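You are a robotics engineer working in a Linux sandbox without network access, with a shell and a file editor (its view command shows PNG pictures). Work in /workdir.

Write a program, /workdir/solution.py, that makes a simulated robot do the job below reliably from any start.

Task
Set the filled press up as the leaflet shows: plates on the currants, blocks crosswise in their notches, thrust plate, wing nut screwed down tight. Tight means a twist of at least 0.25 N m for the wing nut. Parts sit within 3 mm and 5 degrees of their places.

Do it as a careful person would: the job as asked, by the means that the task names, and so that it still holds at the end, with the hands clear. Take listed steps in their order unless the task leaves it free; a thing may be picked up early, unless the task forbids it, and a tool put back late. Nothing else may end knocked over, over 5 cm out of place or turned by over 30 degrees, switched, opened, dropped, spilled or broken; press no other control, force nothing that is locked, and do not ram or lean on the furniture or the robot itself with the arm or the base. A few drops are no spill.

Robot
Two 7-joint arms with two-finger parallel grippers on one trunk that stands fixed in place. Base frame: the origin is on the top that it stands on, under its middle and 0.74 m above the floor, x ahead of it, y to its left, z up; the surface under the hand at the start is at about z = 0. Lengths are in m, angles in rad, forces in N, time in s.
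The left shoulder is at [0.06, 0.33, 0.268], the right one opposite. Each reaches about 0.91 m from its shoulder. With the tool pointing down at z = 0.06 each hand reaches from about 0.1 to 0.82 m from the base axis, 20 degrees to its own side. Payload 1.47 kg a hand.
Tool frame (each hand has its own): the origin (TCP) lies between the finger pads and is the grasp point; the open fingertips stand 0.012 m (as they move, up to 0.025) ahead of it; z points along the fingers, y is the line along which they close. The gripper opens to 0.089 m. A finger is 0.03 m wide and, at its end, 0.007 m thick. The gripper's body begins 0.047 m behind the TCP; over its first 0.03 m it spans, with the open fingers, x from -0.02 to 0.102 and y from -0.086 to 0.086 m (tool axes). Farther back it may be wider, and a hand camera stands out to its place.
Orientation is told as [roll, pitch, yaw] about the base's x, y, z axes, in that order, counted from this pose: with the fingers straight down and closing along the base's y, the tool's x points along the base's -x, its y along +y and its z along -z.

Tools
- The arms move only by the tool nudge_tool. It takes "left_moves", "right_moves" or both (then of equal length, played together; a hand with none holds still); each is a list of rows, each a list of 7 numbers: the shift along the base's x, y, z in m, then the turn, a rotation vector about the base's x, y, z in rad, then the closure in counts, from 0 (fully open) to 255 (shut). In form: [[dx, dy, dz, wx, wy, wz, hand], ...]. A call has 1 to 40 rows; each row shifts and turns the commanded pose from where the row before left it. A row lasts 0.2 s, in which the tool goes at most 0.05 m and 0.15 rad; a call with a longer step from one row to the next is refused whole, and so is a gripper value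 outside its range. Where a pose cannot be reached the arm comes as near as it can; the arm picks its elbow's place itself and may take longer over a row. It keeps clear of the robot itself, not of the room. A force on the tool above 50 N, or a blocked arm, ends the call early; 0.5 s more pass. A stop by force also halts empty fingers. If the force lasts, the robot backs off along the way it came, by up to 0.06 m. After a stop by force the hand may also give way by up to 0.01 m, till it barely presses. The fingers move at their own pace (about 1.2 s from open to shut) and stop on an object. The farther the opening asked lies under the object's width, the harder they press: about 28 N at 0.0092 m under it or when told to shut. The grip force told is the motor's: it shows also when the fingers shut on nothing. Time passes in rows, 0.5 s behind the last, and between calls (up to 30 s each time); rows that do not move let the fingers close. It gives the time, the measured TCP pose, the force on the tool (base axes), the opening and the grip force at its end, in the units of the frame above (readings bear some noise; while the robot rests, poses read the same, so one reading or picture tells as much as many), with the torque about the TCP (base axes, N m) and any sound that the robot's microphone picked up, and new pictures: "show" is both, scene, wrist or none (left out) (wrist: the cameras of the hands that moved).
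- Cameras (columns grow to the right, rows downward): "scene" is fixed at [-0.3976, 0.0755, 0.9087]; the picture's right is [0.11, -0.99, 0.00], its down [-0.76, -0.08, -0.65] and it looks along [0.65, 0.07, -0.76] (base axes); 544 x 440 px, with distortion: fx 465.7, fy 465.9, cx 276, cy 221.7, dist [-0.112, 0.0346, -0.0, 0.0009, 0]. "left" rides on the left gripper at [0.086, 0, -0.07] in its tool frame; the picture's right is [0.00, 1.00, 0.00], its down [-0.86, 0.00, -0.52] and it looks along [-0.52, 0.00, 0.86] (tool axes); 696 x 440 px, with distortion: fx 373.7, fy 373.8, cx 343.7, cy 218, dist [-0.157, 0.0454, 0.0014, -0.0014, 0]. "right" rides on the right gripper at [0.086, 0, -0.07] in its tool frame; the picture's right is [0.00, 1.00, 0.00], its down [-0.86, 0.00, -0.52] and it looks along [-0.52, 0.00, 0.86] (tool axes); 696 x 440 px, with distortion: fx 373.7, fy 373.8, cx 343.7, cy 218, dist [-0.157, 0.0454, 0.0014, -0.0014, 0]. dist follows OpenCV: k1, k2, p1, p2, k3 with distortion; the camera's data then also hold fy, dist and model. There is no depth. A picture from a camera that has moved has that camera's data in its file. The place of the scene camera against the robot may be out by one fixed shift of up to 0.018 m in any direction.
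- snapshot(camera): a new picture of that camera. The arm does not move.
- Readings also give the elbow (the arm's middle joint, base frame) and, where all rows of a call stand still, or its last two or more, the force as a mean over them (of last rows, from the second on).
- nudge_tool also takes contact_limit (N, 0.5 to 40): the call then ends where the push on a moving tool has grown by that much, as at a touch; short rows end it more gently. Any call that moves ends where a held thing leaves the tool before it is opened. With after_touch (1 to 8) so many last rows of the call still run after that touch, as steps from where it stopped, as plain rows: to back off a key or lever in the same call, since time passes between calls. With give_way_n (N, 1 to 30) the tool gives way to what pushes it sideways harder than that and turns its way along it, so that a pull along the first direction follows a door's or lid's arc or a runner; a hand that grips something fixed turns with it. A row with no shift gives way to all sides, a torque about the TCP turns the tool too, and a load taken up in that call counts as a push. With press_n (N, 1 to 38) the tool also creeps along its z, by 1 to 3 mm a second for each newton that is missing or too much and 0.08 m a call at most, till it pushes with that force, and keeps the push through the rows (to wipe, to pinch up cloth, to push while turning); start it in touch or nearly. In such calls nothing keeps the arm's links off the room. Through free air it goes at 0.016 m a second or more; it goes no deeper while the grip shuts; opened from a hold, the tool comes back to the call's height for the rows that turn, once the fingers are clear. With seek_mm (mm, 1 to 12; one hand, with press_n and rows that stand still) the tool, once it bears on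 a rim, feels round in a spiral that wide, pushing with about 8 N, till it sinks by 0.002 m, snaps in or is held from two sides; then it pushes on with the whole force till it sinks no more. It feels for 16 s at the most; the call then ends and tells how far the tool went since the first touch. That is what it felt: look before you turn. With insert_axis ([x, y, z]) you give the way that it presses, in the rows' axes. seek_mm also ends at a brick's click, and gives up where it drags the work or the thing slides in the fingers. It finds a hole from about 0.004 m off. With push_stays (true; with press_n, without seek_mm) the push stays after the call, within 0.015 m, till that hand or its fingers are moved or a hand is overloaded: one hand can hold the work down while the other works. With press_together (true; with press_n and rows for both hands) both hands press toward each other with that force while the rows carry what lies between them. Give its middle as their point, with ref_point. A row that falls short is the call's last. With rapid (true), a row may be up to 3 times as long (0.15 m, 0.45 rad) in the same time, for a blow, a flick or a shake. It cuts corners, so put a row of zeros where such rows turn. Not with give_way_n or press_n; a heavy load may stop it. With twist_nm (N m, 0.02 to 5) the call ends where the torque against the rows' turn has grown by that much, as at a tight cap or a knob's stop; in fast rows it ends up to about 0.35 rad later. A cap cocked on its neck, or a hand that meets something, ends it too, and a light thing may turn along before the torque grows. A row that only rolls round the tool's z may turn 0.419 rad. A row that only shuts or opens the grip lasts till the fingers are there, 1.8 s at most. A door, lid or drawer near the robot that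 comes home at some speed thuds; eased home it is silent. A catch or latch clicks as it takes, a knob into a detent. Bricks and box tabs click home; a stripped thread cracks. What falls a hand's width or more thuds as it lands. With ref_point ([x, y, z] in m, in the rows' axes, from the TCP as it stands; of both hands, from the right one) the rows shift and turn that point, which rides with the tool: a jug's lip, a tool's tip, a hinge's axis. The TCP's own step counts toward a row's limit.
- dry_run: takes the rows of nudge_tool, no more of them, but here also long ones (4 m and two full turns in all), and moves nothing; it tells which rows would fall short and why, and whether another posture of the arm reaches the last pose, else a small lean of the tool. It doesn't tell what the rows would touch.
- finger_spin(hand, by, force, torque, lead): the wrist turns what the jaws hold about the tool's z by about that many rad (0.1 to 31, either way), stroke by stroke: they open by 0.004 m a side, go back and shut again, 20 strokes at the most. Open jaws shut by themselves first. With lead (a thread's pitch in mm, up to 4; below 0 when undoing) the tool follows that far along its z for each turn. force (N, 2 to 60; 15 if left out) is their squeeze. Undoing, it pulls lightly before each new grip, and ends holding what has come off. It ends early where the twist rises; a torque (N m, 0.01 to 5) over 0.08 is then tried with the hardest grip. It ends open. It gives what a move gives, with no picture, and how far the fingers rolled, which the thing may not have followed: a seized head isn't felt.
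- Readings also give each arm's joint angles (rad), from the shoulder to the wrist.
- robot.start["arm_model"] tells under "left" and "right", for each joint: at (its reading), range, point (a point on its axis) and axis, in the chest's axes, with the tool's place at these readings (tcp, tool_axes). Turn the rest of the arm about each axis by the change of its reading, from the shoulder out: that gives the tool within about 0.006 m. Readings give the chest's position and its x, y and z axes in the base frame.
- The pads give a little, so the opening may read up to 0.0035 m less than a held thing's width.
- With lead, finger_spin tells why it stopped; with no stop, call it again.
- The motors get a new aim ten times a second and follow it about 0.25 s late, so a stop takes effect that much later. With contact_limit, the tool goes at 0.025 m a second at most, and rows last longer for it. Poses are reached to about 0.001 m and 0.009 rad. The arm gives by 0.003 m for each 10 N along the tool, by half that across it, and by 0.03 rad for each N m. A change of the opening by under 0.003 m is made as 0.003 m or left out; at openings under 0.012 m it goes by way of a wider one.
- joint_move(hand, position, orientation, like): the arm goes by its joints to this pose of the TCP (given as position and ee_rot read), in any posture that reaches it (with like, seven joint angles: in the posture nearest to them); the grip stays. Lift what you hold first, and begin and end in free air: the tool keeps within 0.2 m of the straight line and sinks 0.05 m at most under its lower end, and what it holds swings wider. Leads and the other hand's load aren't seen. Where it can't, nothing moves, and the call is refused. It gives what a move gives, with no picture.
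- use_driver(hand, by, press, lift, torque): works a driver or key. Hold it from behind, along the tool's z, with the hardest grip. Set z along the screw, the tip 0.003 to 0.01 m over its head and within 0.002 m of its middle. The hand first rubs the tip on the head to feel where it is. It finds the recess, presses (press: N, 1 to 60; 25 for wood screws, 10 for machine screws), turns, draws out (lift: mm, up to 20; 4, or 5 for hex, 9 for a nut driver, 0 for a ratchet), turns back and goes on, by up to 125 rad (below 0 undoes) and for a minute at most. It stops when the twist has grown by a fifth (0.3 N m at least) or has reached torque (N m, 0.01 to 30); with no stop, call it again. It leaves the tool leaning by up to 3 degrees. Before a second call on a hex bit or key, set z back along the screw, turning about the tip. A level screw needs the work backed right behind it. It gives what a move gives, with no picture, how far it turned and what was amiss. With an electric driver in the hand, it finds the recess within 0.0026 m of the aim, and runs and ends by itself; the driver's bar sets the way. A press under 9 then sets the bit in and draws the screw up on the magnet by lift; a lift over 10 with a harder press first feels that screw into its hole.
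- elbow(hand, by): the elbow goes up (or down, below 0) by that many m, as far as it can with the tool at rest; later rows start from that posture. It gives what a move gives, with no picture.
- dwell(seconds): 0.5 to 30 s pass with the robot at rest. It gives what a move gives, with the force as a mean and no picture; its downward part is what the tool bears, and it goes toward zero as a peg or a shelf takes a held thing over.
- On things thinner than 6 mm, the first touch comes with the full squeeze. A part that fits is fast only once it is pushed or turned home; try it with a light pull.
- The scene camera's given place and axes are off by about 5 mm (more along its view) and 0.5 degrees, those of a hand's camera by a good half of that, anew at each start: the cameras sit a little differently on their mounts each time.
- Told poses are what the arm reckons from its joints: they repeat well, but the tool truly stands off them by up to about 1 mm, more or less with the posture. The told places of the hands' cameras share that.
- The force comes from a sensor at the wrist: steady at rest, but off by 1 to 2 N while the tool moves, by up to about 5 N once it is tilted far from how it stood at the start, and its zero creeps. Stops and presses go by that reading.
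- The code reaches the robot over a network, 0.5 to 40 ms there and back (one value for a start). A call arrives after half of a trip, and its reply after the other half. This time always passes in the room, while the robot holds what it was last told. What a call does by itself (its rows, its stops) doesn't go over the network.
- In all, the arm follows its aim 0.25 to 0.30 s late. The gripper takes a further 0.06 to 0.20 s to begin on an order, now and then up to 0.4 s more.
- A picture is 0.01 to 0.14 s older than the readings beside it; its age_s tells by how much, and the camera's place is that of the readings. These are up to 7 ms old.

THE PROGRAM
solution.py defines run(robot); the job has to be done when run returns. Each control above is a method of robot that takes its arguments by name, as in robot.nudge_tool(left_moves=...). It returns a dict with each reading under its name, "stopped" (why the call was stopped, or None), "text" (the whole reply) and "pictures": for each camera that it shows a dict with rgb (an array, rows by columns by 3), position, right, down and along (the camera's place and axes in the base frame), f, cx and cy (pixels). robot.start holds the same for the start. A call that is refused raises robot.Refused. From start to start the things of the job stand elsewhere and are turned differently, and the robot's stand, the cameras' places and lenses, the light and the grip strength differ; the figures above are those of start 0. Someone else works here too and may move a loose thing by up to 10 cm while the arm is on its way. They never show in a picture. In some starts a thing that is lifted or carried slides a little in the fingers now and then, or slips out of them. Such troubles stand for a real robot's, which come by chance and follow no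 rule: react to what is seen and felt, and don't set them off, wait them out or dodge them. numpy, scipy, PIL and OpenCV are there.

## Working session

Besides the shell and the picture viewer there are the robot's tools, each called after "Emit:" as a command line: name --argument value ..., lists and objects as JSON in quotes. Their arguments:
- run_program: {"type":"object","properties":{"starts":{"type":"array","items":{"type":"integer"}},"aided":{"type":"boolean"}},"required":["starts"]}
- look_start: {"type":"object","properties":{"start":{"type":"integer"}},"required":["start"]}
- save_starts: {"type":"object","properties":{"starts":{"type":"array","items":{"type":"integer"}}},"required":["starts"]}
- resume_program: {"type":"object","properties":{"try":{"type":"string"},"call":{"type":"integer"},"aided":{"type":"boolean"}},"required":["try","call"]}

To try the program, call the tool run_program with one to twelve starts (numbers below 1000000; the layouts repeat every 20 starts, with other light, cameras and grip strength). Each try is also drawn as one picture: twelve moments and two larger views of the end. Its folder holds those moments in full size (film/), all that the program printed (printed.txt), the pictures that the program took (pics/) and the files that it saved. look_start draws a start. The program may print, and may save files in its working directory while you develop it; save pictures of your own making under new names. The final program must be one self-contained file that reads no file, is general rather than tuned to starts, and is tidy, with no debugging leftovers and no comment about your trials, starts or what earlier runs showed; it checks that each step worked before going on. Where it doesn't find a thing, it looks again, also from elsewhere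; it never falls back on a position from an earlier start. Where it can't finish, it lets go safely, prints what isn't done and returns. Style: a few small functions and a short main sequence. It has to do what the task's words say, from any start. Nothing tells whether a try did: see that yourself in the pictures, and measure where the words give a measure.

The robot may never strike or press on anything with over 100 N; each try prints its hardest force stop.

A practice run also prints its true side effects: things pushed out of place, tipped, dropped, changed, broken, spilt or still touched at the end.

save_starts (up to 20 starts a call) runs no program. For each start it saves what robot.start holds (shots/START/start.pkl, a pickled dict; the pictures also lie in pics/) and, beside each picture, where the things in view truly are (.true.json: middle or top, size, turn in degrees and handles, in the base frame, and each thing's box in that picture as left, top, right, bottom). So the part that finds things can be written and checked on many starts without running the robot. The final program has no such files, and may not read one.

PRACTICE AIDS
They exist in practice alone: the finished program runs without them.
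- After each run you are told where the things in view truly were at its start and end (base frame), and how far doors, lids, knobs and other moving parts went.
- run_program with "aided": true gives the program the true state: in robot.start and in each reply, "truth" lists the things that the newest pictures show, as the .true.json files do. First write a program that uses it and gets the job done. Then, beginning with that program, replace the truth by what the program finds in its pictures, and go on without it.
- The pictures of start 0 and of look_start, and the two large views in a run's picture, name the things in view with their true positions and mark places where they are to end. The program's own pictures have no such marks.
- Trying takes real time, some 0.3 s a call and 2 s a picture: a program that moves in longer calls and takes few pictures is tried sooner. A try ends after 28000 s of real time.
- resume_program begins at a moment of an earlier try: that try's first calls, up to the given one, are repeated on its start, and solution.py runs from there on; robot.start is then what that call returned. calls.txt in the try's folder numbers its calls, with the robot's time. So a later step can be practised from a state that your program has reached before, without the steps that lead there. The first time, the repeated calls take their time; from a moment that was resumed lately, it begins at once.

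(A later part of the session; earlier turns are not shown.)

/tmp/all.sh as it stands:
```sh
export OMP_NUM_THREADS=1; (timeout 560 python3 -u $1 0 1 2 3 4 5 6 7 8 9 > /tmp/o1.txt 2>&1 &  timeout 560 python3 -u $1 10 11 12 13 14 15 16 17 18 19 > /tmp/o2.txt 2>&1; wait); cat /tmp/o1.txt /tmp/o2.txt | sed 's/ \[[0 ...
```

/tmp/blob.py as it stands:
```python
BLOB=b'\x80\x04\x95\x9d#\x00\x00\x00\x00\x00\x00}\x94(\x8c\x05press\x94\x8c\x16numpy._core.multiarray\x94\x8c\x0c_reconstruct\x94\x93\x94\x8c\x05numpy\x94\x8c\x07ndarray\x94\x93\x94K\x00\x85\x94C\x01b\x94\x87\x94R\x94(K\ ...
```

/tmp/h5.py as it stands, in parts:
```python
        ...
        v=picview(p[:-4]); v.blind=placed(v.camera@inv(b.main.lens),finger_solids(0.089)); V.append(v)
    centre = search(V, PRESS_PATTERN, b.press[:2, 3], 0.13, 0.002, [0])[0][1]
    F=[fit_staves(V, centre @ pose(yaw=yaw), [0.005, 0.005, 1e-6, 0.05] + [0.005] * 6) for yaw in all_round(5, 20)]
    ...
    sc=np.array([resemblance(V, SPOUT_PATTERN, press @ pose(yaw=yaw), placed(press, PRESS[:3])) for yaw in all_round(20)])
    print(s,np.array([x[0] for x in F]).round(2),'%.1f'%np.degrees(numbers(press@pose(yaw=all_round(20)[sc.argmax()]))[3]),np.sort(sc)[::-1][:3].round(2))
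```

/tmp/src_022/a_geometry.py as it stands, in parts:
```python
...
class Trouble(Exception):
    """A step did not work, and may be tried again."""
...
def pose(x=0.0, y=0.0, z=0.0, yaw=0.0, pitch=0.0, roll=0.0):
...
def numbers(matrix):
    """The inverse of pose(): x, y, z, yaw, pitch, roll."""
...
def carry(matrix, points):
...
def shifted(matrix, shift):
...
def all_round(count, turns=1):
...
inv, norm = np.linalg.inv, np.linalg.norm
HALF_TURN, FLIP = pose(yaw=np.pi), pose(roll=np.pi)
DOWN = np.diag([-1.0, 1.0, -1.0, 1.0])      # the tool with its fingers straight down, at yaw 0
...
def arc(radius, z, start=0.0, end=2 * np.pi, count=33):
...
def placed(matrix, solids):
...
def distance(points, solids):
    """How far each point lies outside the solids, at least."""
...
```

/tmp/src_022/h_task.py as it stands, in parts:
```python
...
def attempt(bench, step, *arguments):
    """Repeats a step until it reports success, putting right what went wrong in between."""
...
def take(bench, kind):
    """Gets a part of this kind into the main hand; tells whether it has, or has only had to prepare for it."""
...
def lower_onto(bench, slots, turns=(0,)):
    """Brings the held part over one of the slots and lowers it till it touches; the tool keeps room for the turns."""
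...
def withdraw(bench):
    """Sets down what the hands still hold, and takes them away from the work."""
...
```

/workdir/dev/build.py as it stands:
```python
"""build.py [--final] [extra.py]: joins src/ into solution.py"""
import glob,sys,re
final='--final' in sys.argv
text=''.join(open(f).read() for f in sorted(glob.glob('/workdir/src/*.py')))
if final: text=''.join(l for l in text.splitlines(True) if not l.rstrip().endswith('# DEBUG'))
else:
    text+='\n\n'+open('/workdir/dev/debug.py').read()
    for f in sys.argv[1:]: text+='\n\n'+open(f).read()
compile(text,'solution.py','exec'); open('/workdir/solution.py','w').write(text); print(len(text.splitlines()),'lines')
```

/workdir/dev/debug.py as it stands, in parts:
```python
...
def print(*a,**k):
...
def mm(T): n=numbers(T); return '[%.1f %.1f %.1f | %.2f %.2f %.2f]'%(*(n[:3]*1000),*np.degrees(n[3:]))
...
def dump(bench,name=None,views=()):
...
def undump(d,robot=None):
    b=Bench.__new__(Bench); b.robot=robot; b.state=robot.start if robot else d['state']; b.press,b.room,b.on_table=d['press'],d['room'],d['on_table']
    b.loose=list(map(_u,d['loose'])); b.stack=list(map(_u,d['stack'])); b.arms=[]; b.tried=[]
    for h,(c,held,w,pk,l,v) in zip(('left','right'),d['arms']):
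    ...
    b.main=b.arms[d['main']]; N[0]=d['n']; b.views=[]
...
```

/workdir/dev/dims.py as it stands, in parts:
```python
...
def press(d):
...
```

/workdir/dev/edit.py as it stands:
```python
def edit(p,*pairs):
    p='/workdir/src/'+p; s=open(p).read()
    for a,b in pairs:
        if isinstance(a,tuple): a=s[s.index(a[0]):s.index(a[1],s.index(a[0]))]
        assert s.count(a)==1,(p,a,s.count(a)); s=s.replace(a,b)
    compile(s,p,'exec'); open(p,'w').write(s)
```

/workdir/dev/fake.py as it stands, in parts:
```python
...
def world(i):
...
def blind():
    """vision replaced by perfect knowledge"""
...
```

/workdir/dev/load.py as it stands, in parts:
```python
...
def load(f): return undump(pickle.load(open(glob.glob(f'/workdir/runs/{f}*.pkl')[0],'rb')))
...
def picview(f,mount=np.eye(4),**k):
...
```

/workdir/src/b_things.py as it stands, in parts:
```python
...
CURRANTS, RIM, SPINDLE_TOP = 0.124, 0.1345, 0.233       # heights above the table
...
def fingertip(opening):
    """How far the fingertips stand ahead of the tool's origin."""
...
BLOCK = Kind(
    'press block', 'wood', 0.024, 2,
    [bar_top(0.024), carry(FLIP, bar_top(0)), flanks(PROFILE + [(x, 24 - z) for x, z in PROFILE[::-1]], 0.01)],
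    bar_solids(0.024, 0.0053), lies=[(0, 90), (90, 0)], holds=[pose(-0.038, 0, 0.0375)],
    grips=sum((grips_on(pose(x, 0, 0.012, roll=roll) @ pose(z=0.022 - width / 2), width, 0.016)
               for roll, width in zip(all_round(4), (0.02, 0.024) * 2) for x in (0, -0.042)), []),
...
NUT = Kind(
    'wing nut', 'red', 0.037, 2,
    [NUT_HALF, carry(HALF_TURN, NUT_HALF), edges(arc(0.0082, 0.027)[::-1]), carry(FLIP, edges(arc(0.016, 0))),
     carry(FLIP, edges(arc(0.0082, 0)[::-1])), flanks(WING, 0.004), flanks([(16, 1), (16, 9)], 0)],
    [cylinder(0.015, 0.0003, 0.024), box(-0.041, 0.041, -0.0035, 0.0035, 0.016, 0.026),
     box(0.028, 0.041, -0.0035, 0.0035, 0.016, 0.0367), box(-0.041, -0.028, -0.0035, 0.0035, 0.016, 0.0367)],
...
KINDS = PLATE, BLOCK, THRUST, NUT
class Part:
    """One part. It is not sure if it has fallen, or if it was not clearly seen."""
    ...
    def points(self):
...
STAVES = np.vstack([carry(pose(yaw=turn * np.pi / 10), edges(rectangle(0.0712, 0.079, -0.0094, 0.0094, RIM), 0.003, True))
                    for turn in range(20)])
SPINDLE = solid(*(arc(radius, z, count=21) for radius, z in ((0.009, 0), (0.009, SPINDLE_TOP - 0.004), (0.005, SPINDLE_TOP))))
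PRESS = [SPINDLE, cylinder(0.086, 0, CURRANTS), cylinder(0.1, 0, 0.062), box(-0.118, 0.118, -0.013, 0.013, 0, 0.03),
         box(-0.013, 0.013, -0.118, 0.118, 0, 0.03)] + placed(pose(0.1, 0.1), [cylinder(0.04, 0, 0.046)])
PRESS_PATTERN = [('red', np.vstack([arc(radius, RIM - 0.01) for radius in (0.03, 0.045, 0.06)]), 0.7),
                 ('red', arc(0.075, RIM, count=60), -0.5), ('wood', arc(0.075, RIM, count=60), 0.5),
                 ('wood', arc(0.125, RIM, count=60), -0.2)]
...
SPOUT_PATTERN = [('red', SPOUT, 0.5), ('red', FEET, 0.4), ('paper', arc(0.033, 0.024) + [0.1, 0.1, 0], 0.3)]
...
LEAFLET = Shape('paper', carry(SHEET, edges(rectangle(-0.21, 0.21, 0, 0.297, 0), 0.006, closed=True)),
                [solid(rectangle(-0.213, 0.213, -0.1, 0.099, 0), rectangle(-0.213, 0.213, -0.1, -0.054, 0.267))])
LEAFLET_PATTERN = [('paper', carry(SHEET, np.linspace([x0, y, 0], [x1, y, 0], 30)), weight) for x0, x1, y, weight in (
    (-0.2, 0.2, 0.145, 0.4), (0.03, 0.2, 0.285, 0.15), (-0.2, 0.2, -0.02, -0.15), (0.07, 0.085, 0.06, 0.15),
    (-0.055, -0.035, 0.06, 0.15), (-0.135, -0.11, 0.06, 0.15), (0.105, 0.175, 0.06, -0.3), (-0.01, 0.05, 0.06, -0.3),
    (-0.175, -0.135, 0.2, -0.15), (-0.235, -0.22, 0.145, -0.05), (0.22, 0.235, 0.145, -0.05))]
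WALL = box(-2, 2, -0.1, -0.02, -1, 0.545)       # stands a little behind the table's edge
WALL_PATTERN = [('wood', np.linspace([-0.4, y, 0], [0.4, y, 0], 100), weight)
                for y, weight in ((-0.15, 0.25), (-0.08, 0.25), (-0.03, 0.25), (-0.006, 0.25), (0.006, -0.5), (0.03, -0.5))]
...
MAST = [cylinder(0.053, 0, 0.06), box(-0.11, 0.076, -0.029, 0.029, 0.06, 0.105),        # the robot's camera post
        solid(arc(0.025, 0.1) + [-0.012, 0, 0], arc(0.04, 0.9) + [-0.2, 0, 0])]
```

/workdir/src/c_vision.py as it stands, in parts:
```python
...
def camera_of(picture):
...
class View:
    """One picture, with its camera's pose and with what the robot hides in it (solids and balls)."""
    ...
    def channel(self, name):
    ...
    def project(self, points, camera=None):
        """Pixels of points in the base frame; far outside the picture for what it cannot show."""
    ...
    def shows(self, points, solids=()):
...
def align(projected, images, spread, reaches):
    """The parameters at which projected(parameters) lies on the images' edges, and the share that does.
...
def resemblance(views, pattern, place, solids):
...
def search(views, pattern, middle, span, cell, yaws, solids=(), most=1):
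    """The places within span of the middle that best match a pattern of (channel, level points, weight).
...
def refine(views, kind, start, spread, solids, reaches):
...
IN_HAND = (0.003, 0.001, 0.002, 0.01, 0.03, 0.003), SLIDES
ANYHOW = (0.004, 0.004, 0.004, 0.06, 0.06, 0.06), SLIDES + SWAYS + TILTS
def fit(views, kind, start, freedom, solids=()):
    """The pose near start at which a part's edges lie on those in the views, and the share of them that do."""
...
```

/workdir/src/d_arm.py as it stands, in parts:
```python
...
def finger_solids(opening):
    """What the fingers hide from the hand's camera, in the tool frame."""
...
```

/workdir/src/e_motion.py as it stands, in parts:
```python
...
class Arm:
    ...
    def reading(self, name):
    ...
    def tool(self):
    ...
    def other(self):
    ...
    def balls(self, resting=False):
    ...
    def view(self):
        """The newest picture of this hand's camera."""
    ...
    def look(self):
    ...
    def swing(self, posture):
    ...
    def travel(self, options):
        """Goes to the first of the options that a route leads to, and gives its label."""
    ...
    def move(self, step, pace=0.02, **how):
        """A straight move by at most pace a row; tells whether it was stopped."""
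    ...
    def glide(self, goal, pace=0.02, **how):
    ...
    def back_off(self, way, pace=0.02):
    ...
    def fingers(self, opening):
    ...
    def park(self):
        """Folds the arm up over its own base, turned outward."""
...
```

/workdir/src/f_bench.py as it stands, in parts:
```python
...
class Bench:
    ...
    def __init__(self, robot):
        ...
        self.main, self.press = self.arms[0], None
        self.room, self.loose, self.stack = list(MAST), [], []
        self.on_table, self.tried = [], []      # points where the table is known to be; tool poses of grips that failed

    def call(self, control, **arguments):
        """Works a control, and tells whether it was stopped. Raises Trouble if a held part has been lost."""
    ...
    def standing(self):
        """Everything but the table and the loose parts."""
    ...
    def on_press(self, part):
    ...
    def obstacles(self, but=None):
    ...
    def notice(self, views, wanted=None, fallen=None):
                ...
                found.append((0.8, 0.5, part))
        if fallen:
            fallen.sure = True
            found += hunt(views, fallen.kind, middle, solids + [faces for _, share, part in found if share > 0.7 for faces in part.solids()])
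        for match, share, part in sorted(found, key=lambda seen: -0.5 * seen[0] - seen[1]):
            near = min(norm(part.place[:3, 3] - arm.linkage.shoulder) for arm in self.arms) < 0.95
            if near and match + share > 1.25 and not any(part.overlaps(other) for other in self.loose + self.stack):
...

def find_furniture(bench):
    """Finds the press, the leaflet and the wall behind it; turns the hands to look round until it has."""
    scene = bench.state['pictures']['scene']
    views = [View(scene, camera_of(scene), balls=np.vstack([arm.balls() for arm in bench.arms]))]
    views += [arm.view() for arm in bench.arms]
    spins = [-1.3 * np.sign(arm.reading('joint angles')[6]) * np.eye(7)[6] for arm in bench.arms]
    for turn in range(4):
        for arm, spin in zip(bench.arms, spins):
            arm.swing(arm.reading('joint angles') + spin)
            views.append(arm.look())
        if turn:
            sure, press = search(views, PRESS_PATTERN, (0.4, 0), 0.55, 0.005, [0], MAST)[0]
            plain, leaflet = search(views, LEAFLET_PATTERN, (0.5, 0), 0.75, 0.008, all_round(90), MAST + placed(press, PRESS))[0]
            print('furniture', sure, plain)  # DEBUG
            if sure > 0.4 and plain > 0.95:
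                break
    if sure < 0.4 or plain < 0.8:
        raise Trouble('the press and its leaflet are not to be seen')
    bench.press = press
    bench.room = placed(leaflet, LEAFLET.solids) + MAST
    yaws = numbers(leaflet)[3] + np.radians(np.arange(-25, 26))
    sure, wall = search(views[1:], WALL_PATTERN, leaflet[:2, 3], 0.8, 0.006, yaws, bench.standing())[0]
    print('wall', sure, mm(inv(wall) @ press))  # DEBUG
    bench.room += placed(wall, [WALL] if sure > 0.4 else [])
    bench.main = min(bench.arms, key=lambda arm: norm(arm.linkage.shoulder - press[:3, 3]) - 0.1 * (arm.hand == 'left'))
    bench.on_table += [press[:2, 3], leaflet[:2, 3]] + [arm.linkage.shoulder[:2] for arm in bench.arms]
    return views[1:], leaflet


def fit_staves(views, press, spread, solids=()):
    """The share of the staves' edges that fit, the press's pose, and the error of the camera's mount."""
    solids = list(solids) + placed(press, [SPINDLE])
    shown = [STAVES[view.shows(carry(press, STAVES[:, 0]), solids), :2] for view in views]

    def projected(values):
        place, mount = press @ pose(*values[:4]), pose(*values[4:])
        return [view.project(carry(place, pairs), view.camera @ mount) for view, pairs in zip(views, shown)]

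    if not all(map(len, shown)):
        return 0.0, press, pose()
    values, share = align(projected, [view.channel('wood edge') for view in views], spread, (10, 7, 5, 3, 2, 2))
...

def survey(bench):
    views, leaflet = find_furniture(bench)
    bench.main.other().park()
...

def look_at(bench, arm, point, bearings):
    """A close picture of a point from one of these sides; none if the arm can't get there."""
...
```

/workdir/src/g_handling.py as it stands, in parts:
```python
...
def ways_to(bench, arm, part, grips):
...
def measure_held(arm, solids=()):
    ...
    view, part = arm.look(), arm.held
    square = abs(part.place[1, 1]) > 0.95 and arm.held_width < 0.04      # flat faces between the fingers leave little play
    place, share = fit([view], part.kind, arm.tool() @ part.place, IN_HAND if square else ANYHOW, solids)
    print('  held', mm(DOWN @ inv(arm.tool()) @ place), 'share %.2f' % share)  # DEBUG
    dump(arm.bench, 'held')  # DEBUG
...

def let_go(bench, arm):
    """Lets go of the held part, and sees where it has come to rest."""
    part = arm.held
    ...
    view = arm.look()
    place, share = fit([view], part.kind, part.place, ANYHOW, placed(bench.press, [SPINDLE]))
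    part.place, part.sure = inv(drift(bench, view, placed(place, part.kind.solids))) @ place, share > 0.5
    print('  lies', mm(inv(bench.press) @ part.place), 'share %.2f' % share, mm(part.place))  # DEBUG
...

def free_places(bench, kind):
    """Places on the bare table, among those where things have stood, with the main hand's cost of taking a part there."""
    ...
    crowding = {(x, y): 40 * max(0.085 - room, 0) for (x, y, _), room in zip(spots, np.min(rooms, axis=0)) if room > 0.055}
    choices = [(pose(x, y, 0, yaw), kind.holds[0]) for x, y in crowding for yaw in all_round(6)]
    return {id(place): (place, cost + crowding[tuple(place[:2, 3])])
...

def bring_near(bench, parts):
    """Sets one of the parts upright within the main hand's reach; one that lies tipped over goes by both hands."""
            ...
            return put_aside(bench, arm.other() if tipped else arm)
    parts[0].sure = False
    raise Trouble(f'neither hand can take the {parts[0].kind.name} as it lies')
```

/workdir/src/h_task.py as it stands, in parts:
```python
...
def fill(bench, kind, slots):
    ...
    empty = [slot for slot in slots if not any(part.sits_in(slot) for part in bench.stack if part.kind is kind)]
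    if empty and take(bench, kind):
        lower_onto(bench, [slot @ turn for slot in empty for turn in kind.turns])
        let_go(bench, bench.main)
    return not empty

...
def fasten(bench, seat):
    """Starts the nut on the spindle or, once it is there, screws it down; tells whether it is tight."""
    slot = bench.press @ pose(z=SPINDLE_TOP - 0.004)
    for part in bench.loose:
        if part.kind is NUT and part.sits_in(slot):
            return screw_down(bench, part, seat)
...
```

```bash
cd /workdir; sed -i 's/^    centre = search/    V=[v for v in V if v.shows(carry(b.press,STAVES[:,0])).mean()>0.5 and norm(v.camera[:2,3]-b.press[:2,3])<0.1]\n    centre = search/; s/print(s,/print(s,len(V),/' /tmp/h5.py; python3 /tmp/h5.py | paste - -
```

```text
14 3 [0.61 0.69 0.94 0.94 0.69] -135.1 [0.92 0.3  0.27]	15 3 [0.62 0.68 0.95 0.95 0.7 ] -135.3 [0.89 0.34 0.27]
16 3 [0.6  0.69 0.94 0.94 0.69] -135.0 [0.91 0.37 0.31]	17 3 [0.95 0.95 0.71 0.68 0.94] 179.8 [0.84 0.26 0.24]
19 3 [0.62 0.69 0.95 0.95 0.7 ] -135.2 [0.9  0.28 0.27]	22 3 [0.61 0.7  0.94 0.95 0.69] -135.2 [0.89 0.25 0.25]
24 3 [0.95 0.94 0.7  0.69 0.95] 179.6 [0.88 0.37 0.29]	100 3 [0.62 0.71 0.97 0.97 0.7 ] -135.2 [0.88 0.27 0.24]
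102 3 [0.61 0.7  0.96 0.96 0.71] -135.0 [0.9  0.25 0.23]	105 3 [0.6  0.69 0.95 0.95 0.69] -134.9 [0.87 0.32 0.3 ]
107 3 [0.94 0.93 0.68 0.68 0.93] -179.9 [0.84 0.35 0.29]	109 4 [0.63 0.94 0.95 0.95 0.7 ] -135.1 [0.88 0.2  0.19]
111 3 [0.62 0.7  0.93 0.93 0.7 ] -135.1 [0.87 0.31 0.29]	113 3 [0.63 0.7  0.95 0.94 0.69] -135.4 [0.89 0.3  0.26]
118 3 [0.94 0.94 0.68 0.68 0.94] -179.8 [0.86 0.4  0.29]	121 3 [0.61 0.7  0.94 0.93 0.69] -135.1 [0.89 0.26 0.23]
123 3 [0.62 0.7  0.96 0.95 0.71] -135.2 [0.9  0.31 0.25]	126 3 [0.61 0.7  0.94 0.94 0.7 ] -134.9 [0.9  0.33 0.26]
128 3 [0.6  0.68 0.95 0.94 0.69] -135.2 [0.9 0.3 0.3]	130 3 [0.62 0.69 0.94 0.94 0.68] -135.1 [0.88 0.29 0.26]
132 4 [0.63 0.7  0.95 0.95 0.71] -135.1 [0.9  0.24 0.22]	137 3 [0.95 0.95 0.69 0.72 0.95] -179.9 [0.9  0.28 0.24]
138 3 [0.94 0.95 0.69 0.69 0.95] -179.9 [0.88 0.37 0.36]	
```

```bash
cd /workdir; cat > /tmp/mv.py <<'E'
exec(open('/workdir/dev/fake.py').read()); blind()
import builtins,random
for i in map(int,sys.argv[1:]):
    random.seed(i); r,b=world(i); all_=list(b.loose); res=[]; n=0
    for a in b.arms: a.swing(a.rest)
    for p in all_*2:
        P=p.place; b.loose=[q for q in all_ if KINDS.index(q.kind)>KINDS.index(p.kind)]+[p]
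        for _ in range(50):
            a,d=random.uniform(0,6.28),random.uniform(0.04,0.1); p.place=shifted(P,[d*np.cos(a),d*np.sin(a),0])
            if distance(p.points(),b.obstacles(p)[1:]).min()>0.008 and min(norm(p.points()[:,:2]-x.linkage.shoulder[:2],axis=1).min() for x in b.arms)>0.085: break
        n+=1
        if not ways_to(b,b.main,p,p.kind.holds) and not any(ways_to(b,a,p,p.kind.tops) for a in b.arms):
            res.append(f'{p.kind.name[-5:]}{p.place[:2,3].round(2)}r{norm((p.place-b.press)[:2,3]):.3f}'+'+'*any(ways_to(b,a,p,p.kind.grips) for a in b.arms))
        p.place=P
    builtins.print('==',i,n,*res,flush=True)
E
bash /tmp/all.sh /tmp/mv.py; cat > /tmp/p2.py <<'E'
exec(open('/workdir/dev/load.py').read())
b=load('023_start121/0240_t'); p=[p for p in b.loose if p.kind is BLOCK][0]; print(mm(p.place),[len(ways_to(b,a,p,BLOCK.tops)) for a in b.arms]); b.press=b.press@pose(yaw=np.pi/10); print([len(ways_to(b,a,p,BLOCK.tops)) for a in b.arms])
E
python3 /tmp/p2.py
```

```text
== 0 20
== 1 20
== 2 20
== 3 20
== 4 20
== 5 20
== 6 20
== 7 20 plate[0.91 0.07]r0.473
== 8 20
== 9 20
== 10 20
== 11 20
== 12 20
== 13 20
== 14 20
== 15 20
== 16 20
== 17 20
== 18 20
== 19 20
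[296.5 180.5 -0.0 | -81.65 0.00 0.00] [0, 0]
[0, 0]
```

```bash
cd /workdir; python3 - <<'E'
import sys; sys.path.insert(0,'/workdir/dev')
from edit import edit
edit('g_handling.py',(("def free_places","    choices = [(pose(x, y, 0, yaw)"),'''def room_at(bench, spots, but=None):
    """How much bare table there is round each spot; the table is known to reach a little beyond where things have stood."""
    fence = ConvexHull(bench.on_table).equations
    rooms = [distance(spots, bench.obstacles(but)[1:]), 0.07 - (spots[:, :2] @ fence[:, :2].T + fence[:, 2]).max(1)]
    return np.min(rooms + [norm((spots - arm.linkage.shoulder)[:, :2], axis=1) - 0.12 for arm in bench.arms], axis=0)


def free_places(bench, kind):
    """Places on the bare table, with the main hand's cost of taking a part there."""
    spots = carry(bench.press, np.vstack([arc(radius, 0.02, count=25)[1:] for radius in (0.21, 0.27, 0.33, 0.39)]))
    crowding = {(x, y): 40 * max(0.085 - room, 0) for (x, y, _), room in zip(spots, room_at(bench, spots)) if room > 0.055}
'''),
("def bring_near(",'''def pushes(bench, part):
    """Ways for the shut fingers to push a part along the table, each labelled with the room gained, its start and its shift."""
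    points = part.points()
    for yaw in numbers(part.place)[3] + all_round(16):
        frame = pose(*points.mean(0)[:2], 0.008, yaw)
        rooms = [room_at(bench, points + way * frame[:3, 0], part).min() for way in (0, 0.02, 0.05, 0.09)]
        behind, shift = frame @ pose(carry(inv(frame), points)[:, 0].min() - 0.02), 0.1 * frame[:3, 0]
        for turn, pitch in itertools.product(all_round(4), (0, 0.5)) if min(rooms) >= min(rooms[0], 0.002) else ():
            for spin in all_round(4):
                start = behind @ pose(yaw=turn, pitch=pitch) @ pose(z=fingertip(0), yaw=spin) @ DOWN
                yield (rooms[-1], start, shift), [start @ pose(z=-0.08), start, shifted(start, shift)]


def shove(bench, part):
    """Pushes a part that no grip can get at into the open."""
    ways = [] if bench.on_press(part) else list(pushes(bench, part))
    choices = [(arm, sorted(options, key=lambda option: option.cost - 40 * option.label[0]))
               for arm in bench.arms for options in [arm.options(ways, bench.obstacles(part), 0.001, alone=True)] if options]
    part.sure = False
    if not choices:
        raise Trouble(f'neither hand can get at the {part.kind.name}')
    arm, options = min(choices, key=lambda choice: choice[1][0].cost - 40 * choice[1][0].label[0])
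    arm.other().park()
    arm.fingers(0)
    _, start, shift = arm.travel(options)
    print('SHOVE', arm.hand, mm(part.place), mm(start @ DOWN), shift)  # DEBUG
    if not arm.glide(start, 0.005, contact_limit=5):
        arm.move(shift, 0.005, contact_limit=8)
        arm.move(-0.1 * shift)
    arm.back_off(0.08)


def bring_near('''),
("""    parts[0].sure = False
    raise Trouble(f'neither hand can take the {parts[0].kind.name} as it lies')""","""    return shove(bench, parts[0])"""),
("""    place, share = fit([view], part.kind, arm.tool() @ part.place, IN_HAND if square else ANYHOW, solids)
""","""    fits = [fit([view], part.kind, arm.tool() @ part.place, freedom, solids) for freedom in [IN_HAND] * square + [ANYHOW]]
    place, share = fits[-1] if fits[-1][1] > fits[0][1] + 0.12 else fits[0]
"""),
("""    place, share = fit([view], part.kind, part.place, ANYHOW, placed(bench.press, [SPINDLE]))
""","""    place, share = max((fit([view], part.kind, start, ANYHOW, placed(bench.press, [SPINDLE])) for start in (part.place, *slots)),
                       key=lambda fitted: fitted[1])
"""),
('''def let_go(bench, arm):
    """Lets go of the held part, and sees where it has come to rest."""''','''def let_go(bench, arm, *slots):
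    """Lets go of the held part, and sees where it has come to rest: where it was held, or in the slot below."""'''))
edit('f_bench.py',("""        if fallen:
            fallen.sure = True
""","""        if fallen:
            fallen.sure = True
            found += [(1, share, Part(kind, place)) for kind, slot in self.open_slots
                      for place, share in [fit(views, kind, slot, ANYHOW, solids)] if share > 0.65]
"""),
("self.room, self.loose, self.stack = list(MAST), [], []","self.room, self.loose, self.stack, self.open_slots = list(MAST), [], [], []"))
edit('h_task.py',("""    if empty and take(bench, kind):
        lower_onto(bench, [slot @ turn for slot in empty for turn in kind.turns])
        let_go(bench, bench.main)
""","""    bench.open_slots = [(kind, slot) for slot in empty]
    if empty and take(bench, kind):
        let_go(bench, bench.main, lower_onto(bench, [slot @ turn for slot in empty for turn in kind.turns]))
"""),
("""    slot = bench.press @ pose(z=SPINDLE_TOP - 0.004)
""","""    slot = bench.press @ pose(z=SPINDLE_TOP - 0.004)
    bench.open_slots = [(NUT, slot @ pose(z=-0.006, yaw=yaw)) for yaw in all_round(8, 2)]
"""))
E
sed -i 's/b.tried=\[\]/b.tried=[]; b.open_slots=[]/; s/,.BRING.)/,"BRING","SHOVE")/' dev/debug.py; grep -n LOUD= dev/debug.py
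cat > /tmp/x.py <<'E'
LIMIT=[330]
def run(robot):
    bench=undump(pickle.loads(BLOB),robot); bench.press=bench.press@pose(yaw=np.pi/10)
    for p in bench.loose: p.sure=True
    def go(bench):
        return take(bench,BLOCK)
    attempt(bench,go); builtins.print('got it',N); withdraw(bench)
E
python3 dev/resume.py 023_start121/0240_t /tmp/x.py; grep -n "^24[01] \|^239 " runs/023_start121/calls.txt | cut -c1-120
cat > /tmp/h6.py <<'E'
exec(open('/workdir/dev/load.py').read())
R=[]
for f in sorted(glob.glob(f'/workdir/runs/023*/*_held.pkl'))[int(sys.argv[1])::2]:
    b=undump(pickle.load(open(f,'rb'))); a=[a for a in b.arms if a.held][0]; S=placed(b.press,[SPINDLE]); v=a.view(); P=a.tool()@a.held.place
    (A,sa),(B,sb)=[fit([v],a.held.kind,P,fr,S) for fr in (IN_HAND,ANYHOW)]
    if sb>sa+0.07: print(f[-26:],a.held.kind.name,'%.2f %.2f'%(sa,sb),mm(inv(A)@B))
E
export OMP_NUM_THREADS=1; python3 /tmp/h6.py 0 & python3 /tmp/h6.py 1; wait
```

```text
3:LOUD=('Trying','Not done','The press','SLIP',"BRING","SHOVE")
1537 lines
call 240
239:239 507.8 s nudge_tool
240:240 508.5 s nudge_tool
241:241 511.3 s nudge_tool
023_start121/0208_held.pkl press block 0.71 0.78 [-0.0 -0.1 -0.0 | 0.31 0.09 -0.18]
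023_start138/0057_held.pkl pressing plate 0.54 0.82 [-0.4 -0.9 0.2 | -0.13 0.64 -1.79]
023_start138/0204_held.pkl press block 0.65 0.73 [0.0 -0.3 0.0 | -0.08 -0.10 -0.72]
023_start138/0231_held.pkl press block 0.35 0.62 [0.9 -4.0 0.0 | 0.51 -0.46 0.24]
023_start138/0269_held.pkl thrust plate 0.50 0.84 [1.7 1.5 -1.7 | 15.13 0.23 6.02]
023_start138/0273_held.pkl thrust plate 0.46 0.87 [1.5 1.3 -1.6 | -0.34 2.05 5.19]
023_start123/0121_held.pkl press block 0.81 0.89 [-0.0 0.1 0.0 | -0.04 0.01 0.33]
023_start123/0163_held.pkl press block 0.59 0.69 [-0.0 -1.0 -0.1 | -0.34 0.11 -2.39]
023_start138/0054_held.pkl pressing plate 0.53 0.84 [-0.1 -0.9 0.0 | -0.12 0.13 -1.91]
023_start138/0059_held.pkl pressing plate 0.55 0.86 [-0.4 -0.9 0.2 | -0.17 0.61 -1.77]
023_start138/0228_held.pkl press block 0.21 0.67 [0.6 -4.4 -0.0 | -0.03 -0.38 0.43]
023_start138/0249_held.pkl press block 0.74 0.82 [0.1 0.3 0.0 | 0.08 -0.19 0.61]
023_start138/0271_held.pkl thrust plate 0.49 0.89 [1.4 1.3 -1.6 | 0.68 2.32 5.24]
```

Emit:
resume_program --try "023_start121" --call 240

```text
start 121: the program crashed; ended at 589 s after 28 calls; force stops 0; side effects: sk block is still touched; picture: runs/024_start121/film.png
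truly, at the start (base frame, m): pressing plate middle [0.476, 0.49, 0.016], turned 127.0 degrees; pressing plate middle [0.551, 0.327, 0.016], turned -164.0 degrees; press block middle [0.47, -0.12, 0.012], turned -5.0 degrees; press block middle [0.214, 0.116, 0.012], turned -60.0 degrees; press block middle [0.33, 0.051, 0.012], turned 120.0 degrees; press block middle [0.28, 0.273, 0.012], turned 99.0 degrees; press block middle [0.322, -0.1, 0.012], turned -152.0 degrees; press block middle [0.139, -0.115, 0.012], turned 114.0 degrees; thrust plate middle [0.622, 0.567, 0.009], turned -6.0 degrees; wing nut middle [0.762, 0.486, 0.018], turned -72.0 degrees; juice dish middle [0.417, 0.078, 0.013], turned -135.0 degrees
truly, at the end (base frame, m): pressing plate middle [0.433, 0.189, 0.14], turned -153.0 degrees; pressing plate middle [0.402, 0.25, 0.14], turned 27.0 degrees; press block middle [0.389, 0.205, 0.158], turned 117.0 degrees; press block middle [0.403, 0.248, 0.172], turned 27.0 degrees; press block middle [0.447, 0.234, 0.186], turned 117.0 degrees; press block middle [0.263, 0.237, 0.044], turned 72.0 degrees; press block middle [0.446, 0.234, 0.158], turned -63.0 degrees; press block middle [0.433, 0.191, 0.172], turned -153.0 degrees; thrust plate middle [0.622, 0.567, 0.009], turned -6.0 degrees; wing nut middle [0.762, 0.486, 0.018], turned -72.0 degrees
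243 SHOVE left [296.5 180.5 -0.0 | -81.65 0.00 0.00] [323.9 111.0 30.8 | 120.85 0.00 -28.65] [-0.0513  0.0859  0. 
258 BRING left press block  [267.5 250.4 -3.1 | -108.45 -2.67 0.14] [258]
Traceback (most recent call last):
  File "solution.py", line 1537, in run
    attempt(bench,go); builtins.print('got it',N); withdraw(bench)
    ~~~~~~~^^^^^^^^^^
  File "solution.py", line 1315, in attempt
    if step(bench, *arguments):
       ~~~~^^^^^^^^^^^^^^^^^^^
  File "solution.py", line 1536, in go
    return take(bench,BLOCK)
  File "solution.py", line 1334, in take
    bring_near(bench, parts)
    ~~~~~~~~~~^^^^^^^^^^^^^^
  File "solution.py", line 1293, in bring_near
    grasp(bench, arm, part, grips)
    ~~~~~^^^^^^^^^^^^^^^^^^^^^^^^^
  File "solution.py", line 1169, in grasp
    measure_held(arm)
    ~~~~~~~~~~~~^^^^^
  File "solution.py", line 1102, in measure_held
    fits = [fit([view], part.kind, arm.tool() @ part.place, freedom, solids) for freedom in [IN_HAND] * square + [ANYHOW]]
                                                                                            ~~~~~~~~~~^~~~~~~~
TypeError: can't multiply sequence by non-int of type 'numpy.bool'
```

```bash
cd /workdir; python3 - <<'E'
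import sys; sys.path.insert(0,'/workdir/dev')
from edit import edit
edit('g_handling.py',(("    square = abs(","    print('  held'"),"""    square, askew = (fit([view], part.kind, arm.tool() @ part.place, freedom, solids) for freedom in (IN_HAND, ANYHOW))
    place, share = askew if askew[1] > square[1] + 0.12 else square
"""))
E
grep -v "^   call" runs/024_start121/log.txt | cut -c1-200; for s in 126 137 138 121; do grep -B3 -A3 "not between" runs/023_start$s/log.txt | cut -c1-170; done
```

```text
TAKE press block [240] 1 0
SHOVE left [296.5 180.5 -0.0 | -81.65 0.00 0.00] [323.9 111.0 30.8 | 120.85 0.00 -28.65] [-0.0513  0.0859  0.    ]
  hunted 10187 [('0.84', '[268.1 252.1 -0.7 | 71.11 -0.17 0.76]'), ('0.84', '[268.2 252.1 -0.7 | -108.87 0.14 -0.68]'), ('0.00', '[374.8 193.8 193.1 | -67.49 61.62 158.43]')]
  examined ['[267.5 250.4 -3.1 | -108.45 -2.67 0.14]']
TAKE press block [258] 1 0
BRING left press block  [267.5 250.4 -3.1 | -108.45 -2.67 0.14] [258]
  seen [268.2 251.7 -0.0 | -108.75 0.00 0.00] was off by [-1.3 0.3 3.1 | -0.30 2.67 -0.16]
  closed False 0.02 0.02
TAKE pressing plate [23] 2 2
  seen [752.2 484.2 -0.0 | 32.41 0.00 0.00] was off by [2.2 1.7 -0.0 | 0.01 0.00 0.00]
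  closed False 0.0 0.02
Trying again: the pressing plate was not between the fingers.
  hunted 20326 [('0.92', '[815.8 561.4 -0.5 | 33.20 -0.00 0.04]'), ('0.92', '[815.8 561.4 -0.5 | 33.20 -0.01 0.04]'), ('0.35', '[955.0 659.6 41.1 | 128.81 4.55 -136.65]')
  examined ['[387.4 391.8 -0.0 | -145.77 0.00 0.00]', '[815.8 561.4 -0.5 | 33.20 -0.00 0.04]']
TAKE pressing plate [41] 2 1
TAKE pressing plate [22] 2 1
  seen [562.8 105.1 0.0 | -37.49 0.00 0.00] was off by [3.3 4.4 0.0 | 0.23 0.00 0.00]
  closed False 0.0 0.02
Trying again: the pressing plate was not between the fingers.
  hunted 14304 [('0.66', '[689.4 -126.6 0.5 | -33.31 -0.55 -0.29]'), ('0.67', '[689.4 -126.7 0.5 | -33.32 -0.57 -0.31]'), ('0.66', '[689.4 -126.7 0.5 | -33.31 -0.57 -0.30
  examined ['[688.7 -126.4 0.0 | -33.42 0.00 0.00]', '[641.7 139.5 -0.0 | -36.32 0.00 0.00]']
TAKE pressing plate [43] 2 1
TAKE press block [66] 6 4
  seen [217.0 -66.0 -0.0 | -11.11 0.00 0.00] was off by [0.0 0.7 -0.0 | -0.06 0.00 0.00]
  closed False 0.0 0.02
Trying again: the press block was not between the fingers.
  hunted 9309 [('0.38', '[315.9 49.7 8.4 | 144.83 -2.23 -4.56]'), ('0.38', '[323.9 42.7 9.4 | 138.72 4.25 -6.38]'), ('0.39', '[323.8 42.8 9.2 | 138.63 4.19 -6.17]')]
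  examined ['[322.4 48.4 0.0 | -37.22 0.00 0.00]', '[451.9 116.5 -0.0 | -28.38 0.00 0.00]', '[147.0 -182.0 0.0 | 97.93 0.00 0.00]', '[177.9 32.5 -0.0 | -172.18 0.00 0.00]
TAKE press block [87] 6 4
BRING right press block  [279.7 273.5 -0.0 | 99.06 0.00 0.00] [168]
  seen [276.0 278.9 -0.0 | 99.28 0.00 0.00] was off by [6.0 2.8 -0.0 | 0.22 0.00 0.00]
  closed False 0.0 0.02
Trying again: the press block was not between the fingers.
  hunted 13662 [('0.25', '[375.8 279.8 142.4 | 30.82 4.77 100.59]'), ('-0.00', '[358.1 195.4 185.0 | 12.23 66.01 171.59]'), ('-0.00', '[338.7 205.2 180.5 | -3.82 58.47 57
  examined ['[331.2 53.9 -0.0 | 120.00 0.00 0.00]', '[296.1 180.0 -0.0 | -81.56 0.00 0.00]']
TAKE press block [198] 2 0
```

```bash
cd /workdir; cat > /tmp/c1.py <<'E'
exec(open('/workdir/dev/load.py').read())
import re
for f in sorted(glob.glob('/workdir/runs/02[13]*/*_survey.pkl')):
    b=undump(pickle.load(open(f,'rb'))); s=int(re.search(r'start(\d+)',f).group(1)); d=f.rsplit('/',1)[0]
    if s==18: continue
    for a in b.arms:
        V=[picview(p[:-4]) for p in sorted(glob.glob(d+f'/pics/0[01]*_{a.hand}.png')) if int(p.split('/')[-1][:3])<=11]
        for v in V: v.blind=placed(v.camera@inv(a.lens),finger_solids(0.089))
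        W=[v for v in V if v.shows(carry(b.press, STAVES[:, 0])).mean() > 0.5]
        if not W: print(s,a.hand,'none of',len(V)); continue
        sh,_,m=fit_staves(W,b.press,[1e-6]*4+[0.003,0.003,0.005]+[0.003]*3)
        if a is b.main:
            true=[float(x) for x in re.findall(r'-?\d+\.\d+',[l for l in open(d+'/log.txt') if l.startswith('press')][0].split('mount')[1])]; M=pose(*np.array(true[:3])/1000,*np.radians(true[3:])); pt=[0,0,0.17]
            print(s,a.hand,len(W),'%.2f'%sh,'err before',(carry(M,pt)-pt).round(4)*1000,'after',(carry(M,pt)-carry(m,pt)).round(4)*1000)
        else: print(s,a.hand,len(W),'%.2f'%sh,mm(m))
E
python3 /tmp/c1.py | paste - - | tr -s ' '
```

```text
14 left 3 0.90 err before [-1.8 2.1 -3.2] after [-0.7 -0.6 0.8]	14 right 1 0.90 [-4.3 2.7 -3.8 | 0.18 -0.13 -0.05]
15 left 2 0.91 err before [-0.3 1.1 2.9] after [-0.7 -1. -0.2]	15 right 1 0.91 [-1.3 1.1 -1.1 | -0.07 0.01 -0.07]
16 left 3 0.89 err before [-2.6 -2.3 3.5] after [-0. -0.4 -0.6]	16 right 1 0.94 [-3.2 -2.5 -6.5 | -0.04 -0.01 0.12]
17 left 1 0.91 err before [ 2.3 -1.9 -0.5] after [-0.3 -0.3 0.2]	17 right 1 0.92 [-0.9 2.4 0.8 | 0.09 -0.12 -0.04]
19 left 3 0.91 err before [ 0.7 -0. 1.9] after [-0.7 -0.5 1.1]	19 right 1 0.93 [-3.3 1.8 2.6 | 0.02 -0.08 -0.09]
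22 left 2 0.86 err before [ 1. 2.6 -0.5] after [-0.2 -0.7 0.6]	22 right 1 0.93 [-0.3 -0.8 -0.5 | 0.08 -0.12 -0.03]
24 left 1 0.89 err before [ 0.8 -0.7 -6.7] after [-1.6 -0.7 0.1]	24 right 1 0.90 [-1.4 -1.9 0.6 | -0.12 -0.14 0.04]
121 left 3 0.89 err before [ 0.9 0.1 -9.1] after [-0.1 0. -0.7]	121 right 1 0.96 [2.1 4.4 -4.0 | 0.04 0.12 -0.07]
123 left 2 0.89 err before [3.8 2.4 0.1] after [-0.8 -0.3 0.1]	123 right none of 3
126 left 3 0.92 err before [ 3. 0.5 -1.4] after [-0.5 -0.3 -0.4]	126 right 1 0.89 [1.0 4.0 0.7 | 0.01 -0.03 -0.13]
128 left 3 0.91 err before [-0.6 3.2 -1.6] after [-1.2 -0.7 -0.8]	128 right 1 0.98 [-2.4 2.6 -6.8 | -0.13 0.05 -0.21]
130 left 3 0.92 err before [1.2 1. 0.3] after [-1. -1.1 1.8]	130 right 2 0.93 [2.4 -1.3 -3.2 | 0.23 -0.30 0.06]
132 left 3 0.94 err before [ 2.1 0.7 -3. ] after [ 0.4 -0.3 0.2]	132 right 1 0.95 [0.5 -2.9 -2.3 | -0.08 -0.05 0.06]
137 left 1 0.94 err before [ 2. 4.6 -4.6] after [-0.1 0.6 1.3]	137 right 1 0.94 [-1.3 -0.6 -2.3 | -0.00 -0.01 -0.01]
138 left 1 0.94 err before [-1.6 0.7 1.8] after [0.4 1. 0.8]	138 right 1 0.95 [4.0 -1.9 -0.2 | -0.15 0.13 0.04]
```

```bash
cd /workdir; python3 - <<'E'
import sys; sys.path.insert(0,'/workdir/dev')
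from edit import edit
edit('f_bench.py',(("def find_furniture","def look_at"),'''def find_furniture(bench):
    """Finds the press, the leaflet and the wall behind it; turns the hands to look round until it has.

    Gives the leaflet's pose and each hand's pictures.
    """
    bench.call('snapshot', camera='scene')
    picture = bench.state['pictures']['scene']
    scene = View(picture, camera_of(picture), balls=np.vstack([arm.balls() for arm in bench.arms]))
    taken = {arm: [arm.look()] for arm in bench.arms}
    spins = [-1.3 * np.sign(arm.reading('joint angles')[6]) * np.eye(7)[6] for arm in bench.arms]
    for turn in range(4):
        for arm, spin in zip(bench.arms, spins):
            arm.swing(arm.reading('joint angles') + spin)
            taken[arm].append(arm.look())
        views = sum(taken.values(), [scene])
        sure, press = search(views, PRESS_PATTERN, (0.4, 0), 0.55, 0.005, [0], MAST)[0]
        plain, leaflet = search(views, LEAFLET_PATTERN, (0.5, 0), 0.75, 0.008, all_round(90), MAST + placed(press, PRESS))[0]
        print('furniture', sure, plain)  # DEBUG
        if turn and sure > 0.4 and plain > 0.95:
            break
    if sure < 0.4 or plain < 0.8:
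        raise Trouble('the press and its leaflet are not to be seen')
    bench.press, bench.room = press, placed(leaflet, LEAFLET.solids) + MAST
    yaws = numbers(leaflet)[3] + np.radians(np.arange(-25, 26))
    sure, wall = search(views[1:], WALL_PATTERN, leaflet[:2, 3], 0.8, 0.006, yaws, bench.standing())[0]
    print('wall', sure, mm(inv(wall) @ press))  # DEBUG
    bench.room += placed(wall, [WALL] if sure > 0.4 else [])
    bench.main = min(bench.arms, key=lambda arm: norm(arm.linkage.shoulder - press[:3, 3]) - 0.1 * (arm.hand == 'left'))
    bench.on_table = [press[:2, 3], leaflet[:2, 3]] + [arm.linkage.shoulder[:2] for arm in bench.arms]
    return leaflet, taken


def fit_staves(views, press, spread, solids=()):
    """The share of the staves' edges that fit, the press's pose, and the error of the camera's mount."""
    solids = list(solids) + placed(press, [SPINDLE])
    shown = [(view, STAVES[view.shows(carry(press, STAVES[:, 0]), solids), :2]) for view in views]
    shown = [(view, pairs) for view, pairs in shown if len(pairs) > 0.2 * len(STAVES)]

    def projected(values):
        place, mount = press @ pose(*values[:4]), pose(*values[4:])
        return [view.project(carry(place, pairs), view.camera @ mount) for view, pairs in shown]

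    if not shown:
        return 0.0, press, pose()
    values, share = align(projected, [view.channel('wood edge') for view, _ in shown], spread, (10, 7, 5, 3, 2, 2))
    return share, press @ pose(*values[:4]), pose(*values[4:])


def remount(arm, views, mount):
    """Corrects a hand's camera, and its pictures, for the error of its mount."""
    arm.lens = arm.lens @ mount
    for view in views:
        view.camera = view.camera @ mount


def measure_press(bench, earlier):
    """Looks at the press from all sides, for its exact pose and for how the main hand's camera truly sits."""
    arm, views = bench.main, []
    bearing = np.arctan2(*(bench.press[:2, 3] - arm.linkage.shoulder[:2])[::-1])
    for turn, height in zip(np.linspace(-2.6, 2.6, 6), (0.4, 0.29) * 3):
        ways = [(None, [pose(*bench.press[:2, 3], height, bearing + turn) @ HALF_TURN @ DOWN])]
        arm.travel(arm.options(ways, bench.obstacles()))
        views.append(arm.look())
    centre = search(views, PRESS_PATTERN, bench.press[:2, 3], 0.13, 0.002, [0])[0][1]
    share, press, mount = max((fit_staves(views, centre @ pose(yaw=yaw), [0.005, 0.005, 1e-6, 0.05] + [0.005] * 6)
                               for yaw in all_round(5, 20)), key=lambda found: found[0])
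    print('press', '%.2f' % share, mm(press), 'mount', mm(mount))  # DEBUG
    if share < 0.6:
        raise Trouble('the staves of the basket cannot be made out')
    remount(arm, earlier + views, mount)
    bench.press = max((press @ pose(yaw=yaw) for yaw in all_round(20)),
                      key=lambda place: resemblance(views, SPOUT_PATTERN, place, placed(press, PRESS[:3])))
    print('  turned', mm(bench.press))  # DEBUG
    return views


def survey(bench):
    """Finds the fixed things and the loose parts."""
    leaflet, taken = find_furniture(bench)
    other = bench.main.other()
    other.park()
    views = taken[other] + taken[bench.main] + measure_press(bench, taken[bench.main])
    share, _, mount = fit_staves(taken[other], bench.press, [1e-6] * 4 + [0.003] * 6)
    print('other', '%.2f' % share, mm(mount))  # DEBUG
    remount(other, taken[other], mount if share > 0.75 else pose())
    leaflet = refine(views, LEAFLET, leaflet, (0.01, 0.01, 1e-6, 0.04), bench.standing()[1:], (14, 9, 6, 4))[0]
    bench.room[:1] = placed(leaflet, LEAFLET.solids)
    for view in views:
        bench.notice([view])
    print('survey', sorted(part.kind.name[-5:] for part in bench.loose))  # DEBUG
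    dump(bench, 'survey')  # DEBUG
    return True


'''))
edit('h_task.py',("        survey(bench)\n","        attempt(bench, survey)\n"))
E
cat > /tmp/d1.py <<'E'
exec(open('/workdir/dev/load.py').read())
fr=[]
for f in sorted(glob.glob(f'/workdir/runs/023_start1[23]*/*_held.pkl'))[::2]:
    b=undump(pickle.load(open(f,'rb'))); a=[a for a in b.arms if a.held][0]
    if norm((a.tool()-b.press)[:2,3])>0.09: continue
    v=a.view(); S=[x for p in b.stack for x in p.solids()]+placed(a.tool(),a.held.solids())+placed(b.press,[SPINDLE])
    fr.append((KINDS.index(a.held.kind),v.shows(carry(b.press, STAVES[:, 0]),S).mean()))
fr=np.array(fr)
for k in range(4): print(k,np.percentile(fr[fr[:,0]==k,1],[0,25,50]))
E
python3 /tmp/d1.py
```

```text
0 [0.2562 0.2797 0.2922]
1 [0.1844 0.3109 0.3563]
2 [0.4813 0.5125 0.5281]
3 [0.525  0.532  0.5359]
```

```bash
cd /workdir; python3 - <<'E'
import sys; sys.path.insert(0,'/workdir/dev')
from edit import edit
edit('f_bench.py',("len(pairs) > 0.2 * len(STAVES)","len(pairs) > 0.12 * len(STAVES)"),
("""    for turn in range(4):
        for arm, spin in zip(bench.arms, spins):
""","""    for turns in (2, 1, 1):
        for arm, spin in list(zip(bench.arms, spins)) * turns:
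"""),("if turn and sure > 0.4 and","if sure > 0.4 and"))
E
python3 dev/build.py
```

```text
1539 lines
```

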